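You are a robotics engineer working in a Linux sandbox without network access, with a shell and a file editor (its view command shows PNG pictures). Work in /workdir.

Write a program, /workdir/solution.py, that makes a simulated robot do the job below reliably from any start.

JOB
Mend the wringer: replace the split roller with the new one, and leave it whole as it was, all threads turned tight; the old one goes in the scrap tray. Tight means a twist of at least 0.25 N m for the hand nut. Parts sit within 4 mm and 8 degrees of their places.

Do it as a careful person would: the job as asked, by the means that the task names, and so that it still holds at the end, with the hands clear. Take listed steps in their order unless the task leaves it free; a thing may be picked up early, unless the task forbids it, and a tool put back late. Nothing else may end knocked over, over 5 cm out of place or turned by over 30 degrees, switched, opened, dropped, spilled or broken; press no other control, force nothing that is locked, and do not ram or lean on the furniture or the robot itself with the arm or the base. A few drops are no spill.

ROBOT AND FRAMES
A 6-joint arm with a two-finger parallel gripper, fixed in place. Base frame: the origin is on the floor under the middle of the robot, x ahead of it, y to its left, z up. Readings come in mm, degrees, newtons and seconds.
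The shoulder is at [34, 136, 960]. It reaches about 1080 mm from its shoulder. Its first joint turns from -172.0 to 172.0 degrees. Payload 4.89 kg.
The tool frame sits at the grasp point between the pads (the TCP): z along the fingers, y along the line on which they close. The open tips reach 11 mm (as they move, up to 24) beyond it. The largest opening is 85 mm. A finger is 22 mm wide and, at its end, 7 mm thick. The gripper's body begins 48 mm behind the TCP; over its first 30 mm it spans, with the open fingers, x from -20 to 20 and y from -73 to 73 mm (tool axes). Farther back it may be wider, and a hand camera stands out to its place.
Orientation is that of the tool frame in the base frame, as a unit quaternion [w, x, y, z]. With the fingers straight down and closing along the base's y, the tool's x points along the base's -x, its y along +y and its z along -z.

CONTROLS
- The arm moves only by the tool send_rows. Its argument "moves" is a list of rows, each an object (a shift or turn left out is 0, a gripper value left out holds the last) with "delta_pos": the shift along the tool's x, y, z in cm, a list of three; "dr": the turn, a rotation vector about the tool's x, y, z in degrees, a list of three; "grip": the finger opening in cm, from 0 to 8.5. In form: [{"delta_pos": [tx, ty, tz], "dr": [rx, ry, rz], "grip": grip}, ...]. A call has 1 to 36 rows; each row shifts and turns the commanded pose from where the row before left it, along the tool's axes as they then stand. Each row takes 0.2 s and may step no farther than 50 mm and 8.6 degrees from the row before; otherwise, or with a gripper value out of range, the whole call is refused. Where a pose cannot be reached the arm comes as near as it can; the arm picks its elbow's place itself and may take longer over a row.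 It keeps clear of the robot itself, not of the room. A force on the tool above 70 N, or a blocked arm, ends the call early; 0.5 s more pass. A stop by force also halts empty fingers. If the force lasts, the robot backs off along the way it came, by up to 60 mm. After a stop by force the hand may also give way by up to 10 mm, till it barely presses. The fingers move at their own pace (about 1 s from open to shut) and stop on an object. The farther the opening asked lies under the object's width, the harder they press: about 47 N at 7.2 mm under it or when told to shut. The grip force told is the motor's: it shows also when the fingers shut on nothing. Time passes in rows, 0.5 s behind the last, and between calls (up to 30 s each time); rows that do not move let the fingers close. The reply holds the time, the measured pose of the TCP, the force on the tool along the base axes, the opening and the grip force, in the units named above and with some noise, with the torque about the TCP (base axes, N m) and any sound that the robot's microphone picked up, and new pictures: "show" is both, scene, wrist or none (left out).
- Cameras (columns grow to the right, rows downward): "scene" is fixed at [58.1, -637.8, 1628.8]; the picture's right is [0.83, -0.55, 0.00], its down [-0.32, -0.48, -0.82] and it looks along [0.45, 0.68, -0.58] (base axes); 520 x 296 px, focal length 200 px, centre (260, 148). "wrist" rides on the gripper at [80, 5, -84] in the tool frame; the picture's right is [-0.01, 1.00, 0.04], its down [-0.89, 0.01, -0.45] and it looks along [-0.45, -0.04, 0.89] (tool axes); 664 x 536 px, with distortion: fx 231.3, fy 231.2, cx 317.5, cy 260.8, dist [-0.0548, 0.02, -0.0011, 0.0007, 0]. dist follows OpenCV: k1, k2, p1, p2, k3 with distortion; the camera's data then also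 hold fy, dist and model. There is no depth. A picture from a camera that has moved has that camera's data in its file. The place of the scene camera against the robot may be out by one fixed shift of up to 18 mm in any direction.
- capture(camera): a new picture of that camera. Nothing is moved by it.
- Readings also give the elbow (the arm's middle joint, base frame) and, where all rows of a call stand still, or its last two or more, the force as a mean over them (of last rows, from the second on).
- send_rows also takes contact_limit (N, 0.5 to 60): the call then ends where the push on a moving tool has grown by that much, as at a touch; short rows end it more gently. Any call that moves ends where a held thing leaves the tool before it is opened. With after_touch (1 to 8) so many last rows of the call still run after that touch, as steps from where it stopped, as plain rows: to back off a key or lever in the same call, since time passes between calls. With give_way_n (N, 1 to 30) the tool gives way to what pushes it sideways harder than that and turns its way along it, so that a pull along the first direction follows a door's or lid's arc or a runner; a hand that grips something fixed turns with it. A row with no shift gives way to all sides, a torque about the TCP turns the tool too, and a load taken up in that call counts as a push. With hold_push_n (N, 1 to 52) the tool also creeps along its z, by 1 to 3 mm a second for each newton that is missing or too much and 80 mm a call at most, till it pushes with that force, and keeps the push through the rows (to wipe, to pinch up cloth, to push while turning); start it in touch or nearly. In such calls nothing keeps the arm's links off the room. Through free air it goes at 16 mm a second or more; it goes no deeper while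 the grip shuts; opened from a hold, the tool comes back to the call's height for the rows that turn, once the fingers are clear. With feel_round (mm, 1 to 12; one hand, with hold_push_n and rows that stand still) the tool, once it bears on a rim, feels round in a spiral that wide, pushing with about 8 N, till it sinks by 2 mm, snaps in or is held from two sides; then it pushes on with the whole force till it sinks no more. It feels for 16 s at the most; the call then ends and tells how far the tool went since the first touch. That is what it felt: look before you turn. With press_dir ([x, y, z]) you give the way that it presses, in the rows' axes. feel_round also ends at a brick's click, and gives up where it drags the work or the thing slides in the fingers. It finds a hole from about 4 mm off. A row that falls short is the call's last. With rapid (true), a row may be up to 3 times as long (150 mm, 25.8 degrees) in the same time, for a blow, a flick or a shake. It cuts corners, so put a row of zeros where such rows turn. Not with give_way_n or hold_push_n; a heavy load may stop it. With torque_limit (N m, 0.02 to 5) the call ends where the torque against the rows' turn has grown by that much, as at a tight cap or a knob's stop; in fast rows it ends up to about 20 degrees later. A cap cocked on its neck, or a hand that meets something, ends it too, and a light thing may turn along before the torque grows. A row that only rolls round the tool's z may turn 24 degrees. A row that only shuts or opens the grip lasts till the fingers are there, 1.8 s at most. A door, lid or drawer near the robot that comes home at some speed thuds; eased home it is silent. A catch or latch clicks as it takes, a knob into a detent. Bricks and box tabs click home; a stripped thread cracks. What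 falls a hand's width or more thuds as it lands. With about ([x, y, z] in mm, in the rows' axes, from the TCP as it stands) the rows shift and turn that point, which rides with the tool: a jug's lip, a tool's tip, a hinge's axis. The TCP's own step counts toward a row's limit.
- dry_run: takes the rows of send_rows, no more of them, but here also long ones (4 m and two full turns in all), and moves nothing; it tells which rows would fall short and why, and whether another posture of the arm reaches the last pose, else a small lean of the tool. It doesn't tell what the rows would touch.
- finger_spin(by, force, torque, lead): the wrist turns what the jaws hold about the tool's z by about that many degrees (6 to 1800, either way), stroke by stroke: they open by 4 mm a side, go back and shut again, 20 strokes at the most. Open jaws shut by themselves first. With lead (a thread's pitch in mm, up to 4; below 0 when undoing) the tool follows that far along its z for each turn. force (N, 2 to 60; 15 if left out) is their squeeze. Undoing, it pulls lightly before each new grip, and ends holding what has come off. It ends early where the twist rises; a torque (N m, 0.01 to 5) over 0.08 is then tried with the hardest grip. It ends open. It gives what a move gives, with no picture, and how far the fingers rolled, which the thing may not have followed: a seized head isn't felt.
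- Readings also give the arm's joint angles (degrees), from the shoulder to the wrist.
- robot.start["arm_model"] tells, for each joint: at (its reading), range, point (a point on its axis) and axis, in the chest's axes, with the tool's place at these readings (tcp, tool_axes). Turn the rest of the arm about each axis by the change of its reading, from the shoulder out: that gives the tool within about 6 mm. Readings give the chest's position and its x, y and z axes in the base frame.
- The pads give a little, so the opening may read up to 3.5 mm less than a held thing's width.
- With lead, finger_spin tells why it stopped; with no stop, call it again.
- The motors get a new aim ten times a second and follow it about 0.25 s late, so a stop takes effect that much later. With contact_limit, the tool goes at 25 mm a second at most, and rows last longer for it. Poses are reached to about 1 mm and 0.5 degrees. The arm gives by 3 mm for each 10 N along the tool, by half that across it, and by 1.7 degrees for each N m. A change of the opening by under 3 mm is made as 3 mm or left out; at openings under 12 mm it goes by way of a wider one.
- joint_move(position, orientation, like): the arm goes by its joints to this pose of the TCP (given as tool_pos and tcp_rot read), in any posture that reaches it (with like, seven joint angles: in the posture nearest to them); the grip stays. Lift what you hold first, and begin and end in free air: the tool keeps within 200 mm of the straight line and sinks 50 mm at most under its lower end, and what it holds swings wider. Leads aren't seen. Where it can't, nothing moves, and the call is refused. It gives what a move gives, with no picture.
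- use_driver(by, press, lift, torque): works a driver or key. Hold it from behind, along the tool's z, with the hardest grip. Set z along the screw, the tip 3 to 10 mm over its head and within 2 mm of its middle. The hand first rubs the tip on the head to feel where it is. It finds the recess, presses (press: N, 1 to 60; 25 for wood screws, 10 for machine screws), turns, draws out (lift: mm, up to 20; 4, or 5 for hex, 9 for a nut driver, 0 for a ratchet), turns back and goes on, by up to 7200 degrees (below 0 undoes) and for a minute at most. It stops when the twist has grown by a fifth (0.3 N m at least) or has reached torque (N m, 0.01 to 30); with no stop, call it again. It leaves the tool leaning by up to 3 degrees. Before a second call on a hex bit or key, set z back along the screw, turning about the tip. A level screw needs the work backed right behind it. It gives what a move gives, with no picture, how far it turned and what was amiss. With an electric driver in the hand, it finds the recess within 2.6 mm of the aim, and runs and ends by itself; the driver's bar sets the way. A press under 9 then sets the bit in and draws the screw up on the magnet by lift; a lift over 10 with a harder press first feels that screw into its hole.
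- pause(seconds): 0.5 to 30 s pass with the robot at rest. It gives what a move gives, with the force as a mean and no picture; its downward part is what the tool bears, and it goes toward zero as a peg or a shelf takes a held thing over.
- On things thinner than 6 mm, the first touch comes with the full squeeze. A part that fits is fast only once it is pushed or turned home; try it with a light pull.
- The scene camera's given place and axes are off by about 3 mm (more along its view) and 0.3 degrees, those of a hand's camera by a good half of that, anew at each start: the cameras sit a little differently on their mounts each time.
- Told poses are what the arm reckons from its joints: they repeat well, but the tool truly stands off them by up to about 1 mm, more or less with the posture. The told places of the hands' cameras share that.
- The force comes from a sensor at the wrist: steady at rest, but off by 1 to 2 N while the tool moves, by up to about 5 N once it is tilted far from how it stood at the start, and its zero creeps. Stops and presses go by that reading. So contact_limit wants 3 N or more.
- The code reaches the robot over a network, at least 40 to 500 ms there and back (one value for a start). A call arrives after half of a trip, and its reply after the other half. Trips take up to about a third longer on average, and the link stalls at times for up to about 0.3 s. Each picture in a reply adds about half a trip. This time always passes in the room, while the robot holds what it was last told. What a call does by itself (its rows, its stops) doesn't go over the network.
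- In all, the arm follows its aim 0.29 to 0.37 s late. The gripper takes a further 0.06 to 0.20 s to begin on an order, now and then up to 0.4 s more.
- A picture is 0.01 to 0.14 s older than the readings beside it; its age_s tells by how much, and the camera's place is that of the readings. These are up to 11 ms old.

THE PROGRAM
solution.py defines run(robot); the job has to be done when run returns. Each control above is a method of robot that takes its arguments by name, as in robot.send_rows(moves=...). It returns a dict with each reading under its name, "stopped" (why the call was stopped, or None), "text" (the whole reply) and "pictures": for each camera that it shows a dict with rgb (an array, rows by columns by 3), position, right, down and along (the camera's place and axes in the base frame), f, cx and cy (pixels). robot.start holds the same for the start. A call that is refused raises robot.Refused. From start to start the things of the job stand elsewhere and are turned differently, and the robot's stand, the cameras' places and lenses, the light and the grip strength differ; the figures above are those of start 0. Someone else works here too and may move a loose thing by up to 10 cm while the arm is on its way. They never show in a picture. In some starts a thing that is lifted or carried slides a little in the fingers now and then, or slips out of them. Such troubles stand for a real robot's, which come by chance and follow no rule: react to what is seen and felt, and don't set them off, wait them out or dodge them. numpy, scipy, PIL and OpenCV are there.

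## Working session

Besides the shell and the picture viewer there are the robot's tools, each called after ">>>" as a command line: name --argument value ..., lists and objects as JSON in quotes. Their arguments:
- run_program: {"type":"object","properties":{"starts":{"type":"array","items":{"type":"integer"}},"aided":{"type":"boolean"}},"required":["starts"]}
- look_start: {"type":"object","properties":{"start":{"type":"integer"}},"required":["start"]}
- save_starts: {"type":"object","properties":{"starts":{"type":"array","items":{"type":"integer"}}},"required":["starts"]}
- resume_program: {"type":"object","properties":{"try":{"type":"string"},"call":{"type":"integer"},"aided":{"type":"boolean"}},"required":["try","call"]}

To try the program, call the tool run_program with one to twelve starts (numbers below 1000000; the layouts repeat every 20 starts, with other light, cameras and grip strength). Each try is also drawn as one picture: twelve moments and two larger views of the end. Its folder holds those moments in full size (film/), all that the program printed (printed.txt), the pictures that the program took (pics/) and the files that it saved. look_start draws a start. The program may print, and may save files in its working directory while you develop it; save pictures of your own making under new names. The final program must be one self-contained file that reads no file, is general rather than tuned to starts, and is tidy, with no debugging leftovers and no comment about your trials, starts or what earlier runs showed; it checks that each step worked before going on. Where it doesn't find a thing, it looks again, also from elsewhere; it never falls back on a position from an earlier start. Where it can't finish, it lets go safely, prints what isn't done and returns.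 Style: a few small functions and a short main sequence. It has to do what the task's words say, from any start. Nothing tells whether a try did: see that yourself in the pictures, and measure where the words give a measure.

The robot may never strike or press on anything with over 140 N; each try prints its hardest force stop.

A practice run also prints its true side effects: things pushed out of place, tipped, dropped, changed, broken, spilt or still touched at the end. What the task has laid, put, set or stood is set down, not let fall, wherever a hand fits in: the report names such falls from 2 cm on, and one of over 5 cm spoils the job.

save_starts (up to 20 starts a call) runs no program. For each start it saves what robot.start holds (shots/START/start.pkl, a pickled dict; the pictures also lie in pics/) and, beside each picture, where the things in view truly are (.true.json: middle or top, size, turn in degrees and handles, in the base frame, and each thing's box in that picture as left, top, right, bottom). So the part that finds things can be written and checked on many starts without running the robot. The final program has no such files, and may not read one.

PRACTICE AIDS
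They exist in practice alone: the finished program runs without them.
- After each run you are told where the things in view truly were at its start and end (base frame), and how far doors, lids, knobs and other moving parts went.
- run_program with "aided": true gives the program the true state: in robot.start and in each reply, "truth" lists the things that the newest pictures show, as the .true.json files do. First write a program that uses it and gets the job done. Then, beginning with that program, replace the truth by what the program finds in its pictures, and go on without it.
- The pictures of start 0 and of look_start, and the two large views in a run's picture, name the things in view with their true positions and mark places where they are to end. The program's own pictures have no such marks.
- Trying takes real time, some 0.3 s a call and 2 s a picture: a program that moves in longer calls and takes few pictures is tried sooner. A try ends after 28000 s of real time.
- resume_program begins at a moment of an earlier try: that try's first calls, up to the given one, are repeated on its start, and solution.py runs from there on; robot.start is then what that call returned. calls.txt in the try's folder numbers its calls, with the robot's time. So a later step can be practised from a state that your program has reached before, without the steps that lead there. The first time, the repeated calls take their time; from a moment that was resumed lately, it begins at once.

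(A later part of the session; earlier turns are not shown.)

```bash
cd /workdir && cat p2_vision.py && cat t4.py && cat data.py && cat mont.py
```

```text
# ---------------------------------------------------------------- shapes: lists of (surface, corners of a convex solid)

def box(x, y, z):
    return np.array(list(itertools.product(x, y, z)), float)


def drum(radius, ends, sides=24):
    angles = np.arange(sides) * 2 * np.pi / sides
    return np.array([[radius * np.cos(a), radius * np.sin(a), z] for z in ends for a in angles])


def posed(solids, pose, scale=1.0):
    return [(surface, apply(pose, corners * scale)) for surface, corners in solids]


def corners_of(solids):
    return np.vstack([corners for _, corners in solids])


def tip_length(opening):
    """How far the finger tips reach beyond the TCP."""
    return np.sqrt(57 ** 2 - (opening / 2 - 6) ** 2) - 32.6


def hand_shape(opening):
    tip, half = tip_length(opening), opening / 2
    finger = np.r_[box((-11, 11), (half, half + 8), (tip,)), box((-14, 14), (half, half + 27), (tip - 45,))]
    links = np.r_[box((-20, 20), (half + 2, half + 34), (tip - 38,)), box((-20, 20), (5, half / 2 + 52), (-85,))]
    palm = np.r_[box((-20, 20), (-25, 25), (-48,)), box((-22, 22), (-40, 40), (-78,))]
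    return [("dark", c) for c in (finger, finger * [1, -1, 1], links, links * [1, -1, 1], palm, drum(40, (-74, -90)))]


WRIST_SHAPE = [("dark", drum(45, (-90, -190), 12)), ("dark", drum(62, (-190, -300), 12)),
               ("dark", box((40, 110), (-30, 30), (-125, -68)))]

# The wringer's proportions; its size is measured. x runs along the rollers, z up from the table.
CHEEK_X, STUD_Y, STUD_TOP, BAR_TOP, TALLEST, PITCH = 124.5, 25.1, 223.0, 206.0, 270.0, 1.25
BASE = [("red", box((-144.6, 144.6), (-59.5, 59.5), (0, 9.5)))]
CHEEKS = [("red", box((116.3 * s, 132.7 * s), (-35, 35), (9.5, 189))) for s in (1, -1)]
STUDS = [("steel", drum(4, (189, top), 8) + [CHEEK_X * s, y * s, 0])
         for s in (1, -1) for y, top in ((STUD_Y, STUD_TOP), (-STUD_Y, 200))]
FRAME = BASE + CHEEKS + STUDS + [("white", box((-116, 116), (-21, 21), (9.5, 92)))]
ROLLER = apply(turn(Y * 90), drum(20.95, (-114.3, 114.3), 36))
BAR = [("red", box((111.3 * s, 137.3 * s), (-36.4, 36.4), (0.5, 17))) for s in (1, -1)]
BAR += [("wood", box((-111.3, 111.3), (-15.7, 15.7), (1, 16.1)))]
NUT = [("white", drum(16.5, (6, 18))), ("wood", drum(7.3, (18, 18.4)))]
BLOCK = [("wood", box((-11, 11), (-9, 9), (0, 36)))]
BLOCK += [("wood", box((-18, 18), (10 * s, 13.5 * s), (16, 36))) for s in (1, -1)]
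SPRING = [("steel", drum(9, (0, 32), 12))]
TRAY = [("dark", box((-157, 157), (-54, 54), (4, 26)))]


# ---------------------------------------------------------------- pictures

def table_colour(rgb):
    """The colour of the bluish table top; all other colours are judged against it."""
    pixels = cv2.blur(rgb, (5, 5))[::3, ::3].reshape(-1, 3).astype(float) + 1
    pixels = pixels[(pixels[:, 2] > 70) & (pixels[:, 2] > 0.9 * pixels[:, 1])]
    if len(pixels) < 200:
        return np.array([130.0, 150.0, 170.0])
    blueness = pixels[:, 2] / pixels[:, 0]
    return np.median(pixels[blueness > 0.9 * np.percentile(blueness, 85)], axis=0)


def surfaces(image):
    red, green, blue = cv2.split(cv2.GaussianBlur(image, (0, 0), 0.8) + 0.02)
    warmth, hue = 1 - blue / red, (green - blue) / np.maximum(red - blue, 1e-3)
    dark = (red < np.where(warmth > 0.14, 0.6, 0.2)) & (red - blue < 0.2)
    vivid = (warmth > 0.5) & ~dark
    table = (abs(warmth + 0.06) < 0.2) & (abs(2 * green / (red + blue) - 1) < 0.08) & ~dark
    return {"dark": dark, "table": table, "red": vivid & (hue < 0.3), "wood": vivid & (hue >= 0.3) & (hue < 0.8),
            "white": (warmth > 0.14) & (warmth <= 0.5) & (red > 0.75), "steel": ~table & ~vivid}


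class View:
    """A picture, its camera's pose, a mask for each kind of surface and one for what is hidden."""

    def __init__(self, picture, mount=np.eye(4)):
        self.eye = shift(*picture["position"])
        self.eye[:3, :3] = np.transpose([picture["right"], picture["down"], picture["along"]])
        self.eye = self.eye @ mount
        self.focal = np.array([picture["f"], picture.get("fy", picture["f"])])
        self.centre = np.array([picture["cx"], picture["cy"]]) - 0.5
        self.distortion = np.array(picture.get("dist", np.zeros(5)), float)
        self.image = (picture["rgb"] / table_colour(picture["rgb"])).astype(np.float32)
        self.mask = surfaces(self.image)
        self.hidden = np.zeros(self.image.shape[:2], bool)

    def hide(self, solids):
        self.hidden = self.hidden | ndimage.binary_dilation(self.paint(solids), iterations=2)
        self.mask = {surface: mask & ~self.hidden for surface, mask in self.mask.items()}

    def project(self, points, mount=np.eye(4)):
        local = apply(inverse(self.eye @ mount), points)
        depth = np.maximum(local[..., 2], 0.35 * length(local, axis=-1))
        x, y = local[..., 0] / depth, local[..., 1] / depth
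        k1, k2, p1, p2, k3 = self.distortion
        r = x * x + y * y
        gain = 1 + r * (k1 + r * (k2 + r * k3)) + 2 * (p1 * y + p2 * x)
        return np.stack([x * gain + p2 * r, y * gain + p1 * r], -1) * self.focal + self.centre

    def on_plane(self, pixels, height):
        """Where the rays through the pixels meet a level plane."""
        flat = cv2.undistortPoints(((pixels - self.centre) / self.focal)[:, None], np.eye(3), self.distortion)
        rays = cv2.convertPointsToHomogeneous(flat)[:, 0] @ self.eye[:3, :3].T
        return place(self.eye) + rays * ((height - self.eye[2, 3]) / np.minimum(rays[:, 2:], -0.05))

    def outline(self, corners):
        """Points round a convex solid's outline, each as two corners and its share of the way between them."""
        local = apply(inverse(self.eye), corners)
        ring = cv2.convexHull(np.float32(local[:, :2] / np.maximum(local[:, 2:], 5)), returnPoints=False).ravel()
        ring = np.r_[ring, ring[0]]
        run = np.r_[0, np.cumsum(length(np.diff(self.project(corners[ring]), axis=0), axis=1))]
        share, side = np.modf(np.interp(np.arange(0, run[-1] + 1e-6, 2.5), run, np.arange(len(ring))))
        side = np.minimum(side.astype(int), len(ring) - 2)
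        return ring[side], ring[side + 1], share

    def paint(self, solids):
        canvas = np.zeros(self.image.shape[:2], np.uint8)
        for _, corners in solids:
            pixels = self.project(blend(corners, *self.outline(corners)))
            cv2.fillPoly(canvas, [np.int32(pixels * 16)], 1, shift=4)
        return canvas.view(bool)


def sample(image, pixels):
    return cv2.remap(image.astype(np.float32), pixels.astype(np.float32), None, cv2.INTER_LINEAR)


def blend(corners, a, b, share):
    return corners[a.astype(int)] * (1 - share[:, None]) + corners[b.astype(int)] * share[:, None]


# ---------------------------------------------------------------- fitting shapes to pictures

def edge_points(view, solids, reach):
    """Looks across each solid's outline for its edge. Later solids hide earlier ones."""
    offsets = np.arange(-reach - 3, reach + 3.1, 0.5)
    first, in_sight, found = 0, 0, []
    for index, (surface, corners) in enumerate(solids):
        a, b, share = view.outline(corners)
        spots = view.project(blend(corners, a, b, share))
        along = view.project(blend(corners, a, b, share + 0.01)) - spots
        normals = along[:, ::-1] * [1, -1] / (length(along, axis=1)[:, None] + 1e-12)
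        lines = spots[:, None] + offsets[:, None] * normals[:, None]
        covers = [s for i, s in enumerate(solids) if i > index or (i < index and s[0] == surface)]
        seen = sample(~(view.hidden | view.paint(covers)), (spots + 2 * normals)[:, None])[:, 0] > 0.9
        own, other = sample(view.mask[surface], lines), sample(~(view.mask[surface] | view.hidden), lines)
        colour = sample(view.image, lines)
        slope = length(colour[:, 2:] - colour[:, :-2], axis=2)
        score = slope[:, 4:-4] * own[:, :-10] * other[:, 10:]
        rows, best = np.arange(len(spots))[:, None], score.argmax(1)[:, None] + 4 + np.arange(-2, 3)
        weight = slope[rows, best] ** 3 + 1e-12
        edges = spots + normals * ((weight * offsets[best + 1]).sum(1) / weight.sum(1))[:, None]
        found.append(np.c_[first + a, first + b, share, normals, edges][seen & (score.max(1) > 0.04)])
        first, in_sight = first + len(corners), in_sight + seen.sum()
    return np.vstack(found), in_sight


def nudge(values):
    return shift(*values[:3]) @ turn(values[3:6])


def fit_edges(views, shape, spread, reaches=(8, 4, 2), mount=lambda values: np.eye(4)):
    """Fits shape(values) to the edges seen, each value expected within its spread of zero.

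    Returns the values and the share of the outline in sight that lies on an edge."""
    spread = np.array(spread, float)
    values = np.zeros(len(spread))

    def misfit(values, edges):
        corners, gaps = corners_of(shape(values)), []
        for view, found in zip(views, edges):
            spots = view.project(blend(corners, *found[:, :3].T), mount(values))
            gaps.append(((spots - found[:, 5:]) * found[:, 3:5]).sum(1))
        return np.concatenate(gaps)

    def cost(change, values, edges, slack):
        gaps = misfit(values + change * spread, edges) / slack
        return np.r_[np.sign(gaps) * np.sqrt(np.log1p(gaps ** 2)) / 2, values / spread + change]

    for reach in reaches:
        edges, in_sight = zip(*(edge_points(view, shape(values), reach) for view in views))
        values = values + least_squares(cost, 0 * values, args=(values, edges, reach / 3), max_nfev=25).x * spread
    return values, (abs(misfit(values, edges)) < 1.5).sum() / max(sum(in_sight), 12)


def fit_pose(view, solids, pose, spread, reaches=(8, 4, 2)):
    values, quality = fit_edges([view], lambda v: posed(solids, pose @ nudge(v)), spread, reaches)
    return pose @ nudge(values), quality


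def level_grid(frame, reach, cell):
    steps = np.arange(-reach, reach + 1, cell)
    return apply(frame, np.dstack(np.meshgrid(steps, steps) + (np.zeros((len(steps),) * 2),)))


def footprint(solids, yaw, cell, margin=0.0):
    """The solids as seen from above, grown by a margin, on a grid with their origin in the middle."""
    half = int((length(corners_of(solids)[:, :2], axis=1).max() + 70) / cell)
    canvas = np.zeros((2 * half + 1,) * 2, np.uint8)
    for _, corners in posed(solids, turn(Z * yaw)):
        cv2.fillConvexPoly(canvas, cv2.convexHull(np.int32((corners[:, :2] / cell + half) * 16)), 1, shift=4)
    return ndimage.distance_transform_edt(canvas == 0) * cell <= margin


def likely_poses(view, mask, solids, height, count=4):
    """Level poses, at a height, where the mask fills the solids' footprint but not what lies round it."""
    top = height + 0.7 * corners_of(solids)[:, 2].max() + 0.3 * corners_of(solids)[:, 2].min()
    grid = level_grid(shift(*place(view.eye)[:2], top), 600, 3)
    plan = sample(mask, view.project(grid))
    yaws, scores = np.arange(0, 180, 4 if np.ptp(corners_of(solids)[:, 0]) > 100 else 20), []
    for yaw in yaws:
        inside = footprint(solids, yaw, 3)
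        rim = footprint(solids, yaw, 3, 16) & ~footprint(solids, yaw, 3, 5)
        scores.append(cv2.filter2D(plan, -1, inside / inside.sum() - 1.3 * rim / rim.sum()))
    best, poses = np.max(scores, axis=0), []
    while len(poses) < count and best.max() > 0.3:
        cell = np.unravel_index(best.argmax(), best.shape)
        poses.append(level([*grid[cell][:2], height], yaws[np.argmax([score[cell] for score in scores])]))
        best[length(grid - grid[cell], axis=2) < max(25, np.ptp(corners_of(solids)[:, 0]) / 2)] = 0
    return poses


# ---------------------------------------------------------------- finding the wringer

def wringer_pixels(view):
    """The pixels of the patch of red and wood that has most red and borders on the table, or None."""
    labels, count = ndimage.label(ndimage.binary_opening(view.mask["red"] | view.mask["wood"], iterations=2))
    by_table = ndimage.binary_dilation(ndimage.binary_opening(view.mask["table"], iterations=2), iterations=12)
    votes = np.bincount(labels[view.mask["red"] & by_table], minlength=count + 2)[1:]
    return np.argwhere(labels == votes.argmax() + 1)[:, ::-1] if votes.max() > 400 else None


def rough_wringer(views):
    """Pose and size of the wringer from how its shape covers the red and the wood in two views."""
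    patches = [wringer_pixels(view) for view in views]
    if any(patch is None for patch in patches):
        raise Trouble("the wringer is not in sight")
    layers = [[view.on_plane(patch[::5], z) for view, patch in zip(views, patches)] for z in range(600, 1100, 10)]
    points = np.vstack(min(layers, key=lambda pair: length(pair[0].mean(0) - pair[1].mean(0))))
    middle = points.mean(0)
    yaw = bearing(np.linalg.svd(points - middle, full_matrices=False)[2][0])
    across = bearing(middle - HUB) - 90
    start = level(middle, across + wrap(yaw - across, 180))
    solids = BASE + CHEEKS + posed([("wood", ROLLER[::3])], shift(z=114)) + posed(BAR, shift(z=189))
    gains = [{s: 1.0 * view.mask[s] - view.mask["table"] - 0.3 * view.mask["white"] for s in ("red", "wood")}
             for view in views]

    def frame(values):
        size = 1 + values[4] / 250
        return start @ level(values[:3], values[3] / 3) @ shift(z=-115 * size), size

    def loss(values):
        total = 0.0
        for view, gain in zip(views, gains):
            canvas = np.zeros(view.hidden.shape, np.uint8)
            for surface, corners in posed(solids, *frame(values)):
                hull = cv2.convexHull(np.int32(view.project(corners) * 16))
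                cv2.fillConvexPoly(canvas, hull, 1 if surface == "red" else 2, shift=4)
            total -= gain["red"][canvas == 1].sum() + gain["wood"][canvas == 2].sum()
        return total

    values = np.zeros(5)
    for step in (25, -15, 8):
        options = {"initial_simplex": values + np.r_[np.zeros((1, 5)), step * np.eye(5)], "xatol": 0.5, "fatol": 20}
        values = minimize(loss, values, method="Nelder-Mead", options=options).x
    return frame(values)


def exact_wringer(views, frame, size):
    """Pose and size of the wringer, and the error of the hand camera's mount, from edges in several views."""
    def pose_and_size(values):
        return frame @ level(values[6:9] - Z * 190 * values[10], values[9]), size + values[10]

    def shape(values):
        nuts = [posed(NUT[:1], shift(CHEEK_X * s, STUD_Y * s, 207.5 + rise)) for s, rise in zip((1, -1), values[11:])]
        return posed(BASE + posed(BAR, shift(z=189)) + nuts[0] + nuts[1], *pose_and_size(values))

    spread = [2, 2, 2.5, 0.2, 0.2, 0.2, 10, 10, 10, 4, 0.05, 0.7, 0.7]
    values, quality = fit_edges(views, shape, spread, (14, 8, 4, 2), nudge)
    return *pose_and_size(values), nudge(values), quality
from data import *
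import time
exec(open('p1_motion.py').read()+open('p2_vision.py').read())
np.set_printoptions(precision=2,suppress=True,linewidth=220)
import pickle
for s in S:
    T=truth(s);b=T['top bar'][0];k=(b['size'][0]+T['split roller'][0]['size'][0])/554
    P=pics(f'009_start{s}');V=[View(p) for p in P]
    d=pickle.load(open(f'shots/{s}/start.pkl','rb'));cam=inverse(shift(*d['tool_pos'])@turn(Y*180))@V[0].eye
    for v in V: v.hide(posed(hand_shape(85),v.eye@inverse(cam)))
    t0=time.time()
    px=wringer_pixels(V[1]); print(s,len(px),(V[1].on_plane(px,850).mean(0)-b['centre'])[:2].round(),end=' ')
    F,z=rough_wringer([V[1],V[2]]); rep=lambda F,z:np.r_[apply(F,[0,0,198*z])-b['centre'],wrap(yaw_of(F)-b['yaw']),(z-k)*275]
    print(rep(F,z).round(1),end=' ')
    F,z,M,q=exact_wringer(V[1:6],F,z); print(rep(F,z),'q%.2f t%.1f'%(q,time.time()-t0),end=' ')
    v=V[2]; v.eye=v.eye@M
    blk=v.paint(posed(FRAME+posed(BAR,shift(z=189)),F,z))
    for sol,h,tt in (([('white',ROLLER*z)],21*z,T['new roller'][0]['centre']),(posed(TRAY,np.eye(4),z),0,T['wring scrap'][0]['top'])):
        for p in likely_poses(v,v.mask[sol[0][0]]&~blk,sol,F[2,3]+h):
            p2,q=fit_pose(v,sol,p,[15,10,4 if h else .1,.01,.01,5],(12,6,3,2)); print('[%.0f %.1f q%.2f]'%(length((place(p)-tt)[:2]),length((place(p2)-tt)[:2]),q),end='')
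        print(end=' / ')
    print()
import json,glob,cv2,numpy as np
def load(f):
    d=json.load(open(f[:-4]+'.json')); d={k:(np.array(v) if isinstance(v,list) else v) for k,v in d.items()}
    d['rgb']=cv2.imread(f)[:,:,::-1].copy(); return d
def pics(run): return [load(f) for f in sorted(glob.glob(f'runs/{run}/pics/*_wrist.png'),key=lambda f:int(f.split('/')[-1].split('_')[0]))]
def truth(s):
    T={}
    for c in('scene','wrist'):
        for t in json.load(open(f'shots/{s%20}/pics/000_{c}.true.json'))['things']:
            t.pop('box',None)
            if t not in T.setdefault(t['name'],[]): T[t['name']].append(t)
    return T
S=[1,3,4,5,7,8,10,11,13,14,17,19]
import sys,cv2,numpy as np,glob
def mont(files,out,n=3,scale=1.0,crop=None):
    ims=[]
    for f in files:
        im=cv2.imread(f) if isinstance(f,str) else f
        if crop: im=im[crop[1]:crop[3],crop[0]:crop[2]]
        im=cv2.resize(im,None,fx=scale,fy=scale,interpolation=cv2.INTER_CUBIC if scale>1 else cv2.INTER_AREA)
        if isinstance(f,str): cv2.putText(im,'/'.join(f.split('/')[1::2])[:-4],(3,14),0,0.45,(0,255,255),1)
        ims.append(im)
    h=max(i.shape[0] for i in ims);w=max(i.shape[1] for i in ims)
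    ims=[cv2.copyMakeBorder(i,0,h-i.shape[0],0,w-i.shape[1],0) for i in ims]
    while len(ims)%n: ims.append(np.zeros_like(ims[0]))
    cv2.imwrite(out,np.vstack([np.hstack(ims[i:i+n]) for i in range(0,len(ims),n)]))
if __name__=='__main__':
    out,n,sc=sys.argv[1],int(sys.argv[2]),float(sys.argv[3])
    crop=None;fs=sys.argv[4:]
    if ',' in fs[0]: crop=list(map(int,fs[0].split(',')));fs=fs[1:]
    mont(fs,out,n,sc,crop)
```

```bash
cd /workdir && cat e1.py && cat d2.py && python3 d2.py && ls runs | head -50 && ls runs/009_start1 runs/009_start1/film && nproc
```

```text
def run(robot):
    arm=Arm(robot)
    nut=lambda:[t['yaw'] for t in robot.capture(camera='wrist')['truth'] if t['name']=='hand nut'][-1]
    def roll(a,st,**kw):
        n=int(abs(a)/st); ok=arm.follow([arm.aim@turn(Z*a*j/n) for j in range(1,n+1)],**kw)
        print(a,st,kw.get('torque_limit',''),ok,'tool %.0f'%yaw_of(arm.pose),arm.torque[2],arm.width,nut(),end=' | ')
    for i in range(5): roll(30,3)
    arm.grip(46); arm.follow([arm.aim@turn(-Z*20*j) for j in range(1,15)]); arm.grip(0); print()
    for lim in (.4,.55,.7,.9,1.2): roll(40,2,torque_limit=lim)
    roll(60,10)
    r=robot.pause(seconds=2); print(r['text'])
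import json,pickle,numpy as np
from base import rot_of
np.set_printoptions(precision=2,suppress=True,linewidth=200)
for s in list(range(20))+[20,21,28,40,48,1008]:
    d=pickle.load(open(f'shots/{s}/start.pkl','rb'))
    T={}
    for c in('scene','wrist'):
        for t in json.load(open(f'shots/{s}/pics/000_{c}.true.json'))['things']: T[t['name']]=t
    w=d['pictures']['wrist'];R=rot_of(d)
    b=T['top bar'];c=np.array(b['centre']);y=np.radians(b['yaw']);u=np.array([np.cos(y),np.sin(y),0]);v=np.array([-u[1],u[0],0]);k=b['size'][0]/275
    rr=[]
    for sg in(1,-1):
        n=c+sg*k*(124.3*u+25*v); dz=c[2]+k*19+16+25+242-960
        rr.append(np.hypot(np.sqrt(817**2-dz**2)+100,134)-np.hypot(n[0]-60,n[1]))
    nr=np.array(T['new roller']['centre'])-c; t=np.array(T['wring scrap']['top'])-c
    print(s,d['arm_model']['point'][0][:2],R.T@(w['position']-d['tool_pos']),R.T@w['along'],w['f'],'k%.2f'%k,c,b['yaw'],'spare',np.round(rr),'new',np.round([nr@u,nr@v]),(T['new roller']['yaw']-b['yaw'])%180,'tray',np.round([t@u,t@v]),T['wring scrap']['yaw']-b['yaw'])
print(d['arm_model']['range'])
0 [60.0, 0.0] [ 80.73   3.2  -84.26] [-0.45 -0.04  0.89] 231.3 k1.00 [768. 223. 975.] -80.0 spare [102. 119.] new [-305.  -60.] 80.0 tray [353. -91.] -8.0
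1 [60.0, 0.0] [ 78.51  -3.64 -83.9 ] [-0.48  0.04  0.88] 279.1 k0.87 [ 700. -556.  869.] -126.0 spare [15. 76.] new [-172.  -16.] 70.0 tray [362.  68.] -14.0
2 [60.0, 0.0] [ 83.03   0.06 -85.77] [-0.4  -0.    0.92] 231.7 k1.04 [ 594. -512.  995.] -139.0 spare [ 89. 117.] new [-260.  -47.] 85.0 tray [460.  67.] 28.0
3 [60.0, 0.0] [ 74.8  -5.5 -83. ] [-0.43  0.01  0.9 ] 259.5 k0.93 [ 428. -753.  900.] -148.0 spare [10. 80.] new [-121. -108.] 127.0 tray [305.  73.] 0.0
4 [60.0, 0.0] [ 78.6   -6.97 -86.79] [-0.45 -0.06  0.89] 260.9 k1.00 [ 618. -520.  967.] -134.0 spare [ 72. 116.] new [  44. -119.] 172.0 tray [382.  70.] -12.0
5 [60.0, 0.0] [ 79.8    1.31 -85.  ] [-0.48 -0.02  0.88] 209.5 k0.93 [601. -58. 888.] -97.0 spare [317. 359.] new [ 17. 198.] 153.0 tray [307. -42.] 30.0
6 [60.0, 0.0] [ 80.59  -4.26 -80.7 ] [-0.42  0.06  0.91] 290.6 k0.95 [ 493. -651.  912.] -149.0 spare [ 78. 114.] new [-198. -100.] 91.0 tray [409. -65.] 1.0
7 [60.0, 0.0] [ 83.     1.66 -86.3 ] [-0.44  0.06  0.9 ] 278.4 k1.05 [ 527. -601.  991.] -146.0 spare [ 66. 101.] new [-234.  -79.] 79.0 tray [389.  -3.] -17.0
8 [60.0, 0.0] [ 75.8  -6.6 -82.2] [-0.48  0.06  0.88] 278.8 k0.99 [ 537. -695.  964.] -141.0 spare [-18.  51.] new [-193.  -56.] 116.0 tray [355. -86.] -18.0
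9 [60.0, 0.0] [ 75.2   0.9 -80.2] [-0.39 -0.03  0.92] 260.6 k1.00 [ 497. -552.  986.] -133.0 spare [102. 187.] new [-267.  -76.] 78.0 tray [368.  63.] -1.0
10 [60.0, 0.0] [ 81.4  -4.  -85.7] [-0.4  -0.02  0.92] 240.2 k1.13 [ 473. -630. 1002.] -139.0 spare [ 39. 131.] new [-506.  -44.] 85.0 tray [448. -94.] -2.0
11 [60.0, 0.0] [ 75.9  -0.8 -82.1] [-0.48  0.02  0.88] 273.1 k0.92 [ 686. -224.  897.] -103.0 spare [182. 253.] new [-180.  -27.] 109.0 tray [337. -55.] -20.0
12 [60.0, 0.0] [ 82.41  -4.8  -83.79] [-0.38 -0.03  0.92] 269.7 k0.97 [ 632. -384.  963.] -128.0 spare [154. 184.] new [-200.  -24.] 71.0 tray [343.   6.] -22.0
13 [60.0, 0.0] [ 78.2   -1.69 -83.1 ] [-0.36  0.06  0.93] 221.3 k1.08 [ 699. -424. 1004.] -128.0 spare [55. 87.] new [-326.  -31.] 102.0 tray [316.  69.] -8.0
14 [60.0, 0.0] [ 80.1   0.6 -86.7] [-0.46  0.05  0.89] 220.2 k0.86 [ 521. -534.  851.] -139.0 spare [169. 213.] new [-215.    8.] 107.0 tray [258.  74.] 10.0
15 [60.0, 0.0] [ 75.27   1.22 -81.71] [-0.41  0.02  0.91] 230.8 k1.06 [793. -73. 971.] -87.0 spare [ 72. 163.] new [-187.  -62.] 113.0 tray [432. -74.] 22.0
16 [60.0, 0.0] [ 78.9   -1.44 -86.6 ] [-0.49  0.03  0.87] 283.5 k0.89 [ 465. -716.  877.] -149.0 spare [43. 93.] new [-459.  -14.] 107.0 tray [342.  26.] 14.0
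17 [60.0, 0.0] [ 80.   -5.7 -84. ] [-0.44  0.07  0.9 ] 256.0 k0.96 [ 441. -566.  906.] -149.0 spare [179. 214.] new [  55. -107.] 4.0 tray [341. -30.] -29.0
18 [60.0, 0.0] [ 82.6   -6.46 -81.69] [-0.4   0.05  0.92] 283.6 k1.09 [ 787. -145. 1007.] -99.0 spare [ 63. 127.] new [-323.   -8.] 108.0 tray [434.  60.] -4.0
19 [60.0, 0.0] [ 80.4  -2.3 -84.3] [-0.5  -0.03  0.87] 259.6 k0.93 [ 663. -554.  870.] -134.0 spare [52. 93.] new [-441.  -88.] 80.0 tray [295. -62.] -21.0
20 [60.0, 0.0] [ 76.61  -6.05 -84.1 ] [-0.48  0.03  0.88] 222.5 k1.00 [768. 224. 975.] -80.0 spare [102. 118.] new [-304.  -60.] 80.0 tray [353. -91.] -8.0
21 [60.0, 0.0] [ 79.41  -7.04 -86.7 ] [-0.35  0.04  0.93] 251.3 k0.87 [ 700. -556.  869.] -126.0 spare [15. 76.] new [-172.  -16.] 70.0 tray [362.  68.] -14.0
28 [60.0, 0.0] [ 78.4  -5.8 -87.3] [-0.4   0.04  0.91] 239.1 k0.99 [ 537. -695.  964.] -141.0 spare [-18.  51.] new [-193.  -56.] 116.0 tray [355. -86.] -18.0
40 [60.0, 0.0] [ 78.    1.1 -82.7] [-0.51 -0.05  0.86] 274.6 k1.00 [768. 223. 975.] -80.0 spare [102. 119.] new [-305.  -60.] 80.0 tray [353. -91.] -8.0
48 [60.0, 0.0] [ 82.64   2.14 -83.66] [-0.48 -0.07  0.88] 256.2 k0.99 [ 537. -695.  964.] -141.0 spare [-18.  51.] new [-193.  -56.] 116.0 tray [355. -86.] -18.0
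1008 [60.0, 0.0] [ 77.52  -1.48 -81.  ] [-0.36  0.05  0.93] 229.3 k0.99 [ 537. -695.  964.] -141.0 spare [-18.  51.] new [-193.  -56.] 116.0 tray [355. -86.] -18.0
[[-170.0, 170.0], [-95.0, 112.0], [0.0, 0.0], [2.0, 164.0], [-66.0, 273.0], [-170.0, 170.0], [-175.0, 175.0]]
002_start0
003_start0
004_start0
006_start0
007_start0
008_start0
009_start1
009_start10
009_start11
009_start13
009_start14
009_start17
009_start19
009_start3
009_start4
009_start5
009_start7
009_start8
010_start0
011_start0
runs/009_start1:
calls.txt
film
film.png
pics
printed.txt
solution.py

runs/009_start1/film:
00_0s.png
01_0s.png
02_8s.png
03_8s.png
04_8s.png
05_15s.png
06_15s.png
07_23s.png
08_23s.png
09_23s.png
10_23s.png
11_23s.png
2
```

View /workdir/start0/pics/000_wrist.png

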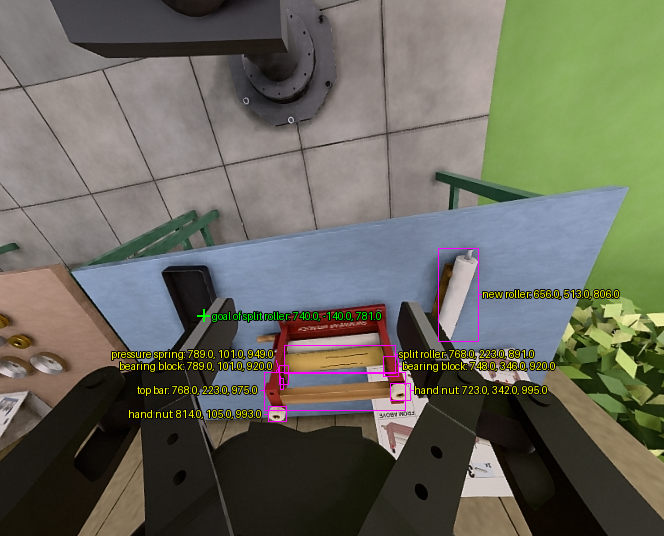

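```bash
cd /workdir && python3 mont.py v/a.png 3 0.8 $(ls runs/009_start1/pics/*wrist.png | sed -n 2,7p) && ls runs/006_start0/pics/*.png runs/007_start0/pics/*.png runs/004_start0/pics/*.png | tr '\n' ' '
```

```text
runs/004_start0/pics/049_wrist.png runs/004_start0/pics/056_wrist.png runs/004_start0/pics/060_wrist.png runs/004_start0/pics/063_wrist.png runs/004_start0/pics/068_wrist.png runs/004_start0/pics/070_wrist.png runs/004_start0/pics/072_wrist.png runs/004_start0/pics/075_wrist.png runs/004_start0/pics/079_wrist.png runs/004_start0/pics/083_wrist.png runs/006_start0/pics/105_wrist.png runs/006_start0/pics/107_wrist.png runs/006_start0/pics/109_wrist.png runs/006_start0/pics/114_wrist.png runs/006_start0/pics/117_wrist.png runs/006_start0/pics/119_wrist.png runs/006_start0/pics/122_wrist.png runs/006_start0/pics/127_wrist.png runs/006_start0/pics/129_wrist.png runs/006_start0/pics/131_wrist.png runs/006_start0/pics/137_wrist.png runs/006_start0/pics/139_wrist.png runs/006_start0/pics/141_wrist.png runs/006_start0/pics/145_wrist.png runs/006_start0/pics/147_wrist.png runs/007_start0/pics/154_wrist.png runs/007_start0/pics/156_wrist.png runs/007_start0/pics/162_wrist.png runs/007_start0/pics/166_wrist.png runs/007_start0/pics/170_wrist.png runs/007_start0/pics/172_wrist.png runs/007_start0/pics/174_wrist.png runs/007_start0/pics/177_wrist.png runs/007_start0/pics/189_wrist.png runs/007_start0/pics/203_wrist.png runs/007_start0/pics/211_wrist.png runs/007_start0/pics/213_wrist.png runs/007_start0/pics/216_wrist.png runs/007_start0/pics/223_wrist.png 
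```

View /workdir/v/a.png

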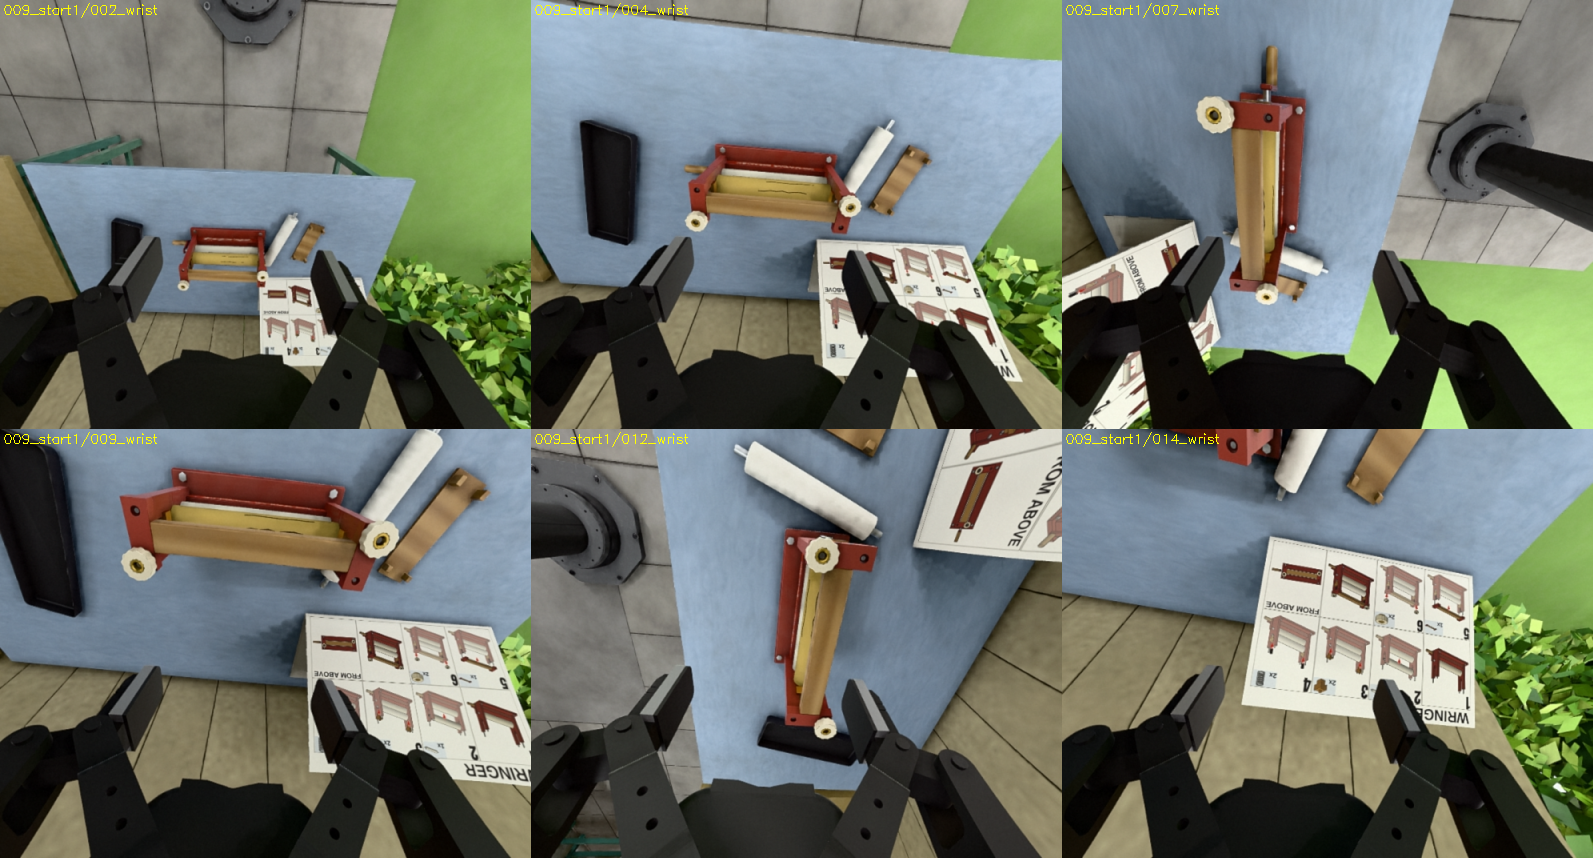

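```bash
cd /workdir && python3 mont.py v/a.png 4 0.6 runs/004_start0/pics/{049,060,063,072}_wrist.png runs/006_start0/pics/{105,109,119,129}_wrist.png runs/007_start0/pics/{154,166,174,189}_wrist.png; cat runs/009_start1/solution.py | sed -n '/^def run/,$p'
```

```text
def run(robot):
    arm=Arm(robot)
    T={t['name']:t for t in robot.start['truth']}
    b=T['top bar'];k=b['size'][0]/275
    W=level(np.array(b['centre'])-Z*198*k,b['yaw'])
    def look(target,height,yaw):
        for back in np.arange(0,400,15):
            out=(target-HUB)*[1,1,0]; out/=length(out)
            for lean in (0,10,20):
                P=shift(*(target+Z*height-out*back))@turn(np.cross(out,Z)*lean)@turn(Z*yaw)@DOWN@shift(-80,0,84)
                if reachable(P):
                    arm.move(P); robot.capture(camera='wrist'); print(back,lean,np.round(place(arm.pose)-place(P),1),end='; '); return
        print('no view',end='; ')
    az=bearing(place(W)-HUB)+np.random.uniform(-12,12)
    arm.move(level(HUB,az)@shift(480,0,290)@turn(Z*180)@DOWN); robot.capture(camera='wrist')
    y=b['yaw']
    look(apply(W,[0,-150,0]),470,y-90)
    look(apply(W,[130,-60,0]),400,y)
    look(apply(W,[0,-60,0]),400,y-90)
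    look(apply(W,[-130,-60,0]),400,y-180)
    t=np.array(T['new roller']['centre']); look(t,380,bearing(HUB-t))
    t=np.array(T['wring scrap']['top']); look(t,400,bearing(HUB-t))
```

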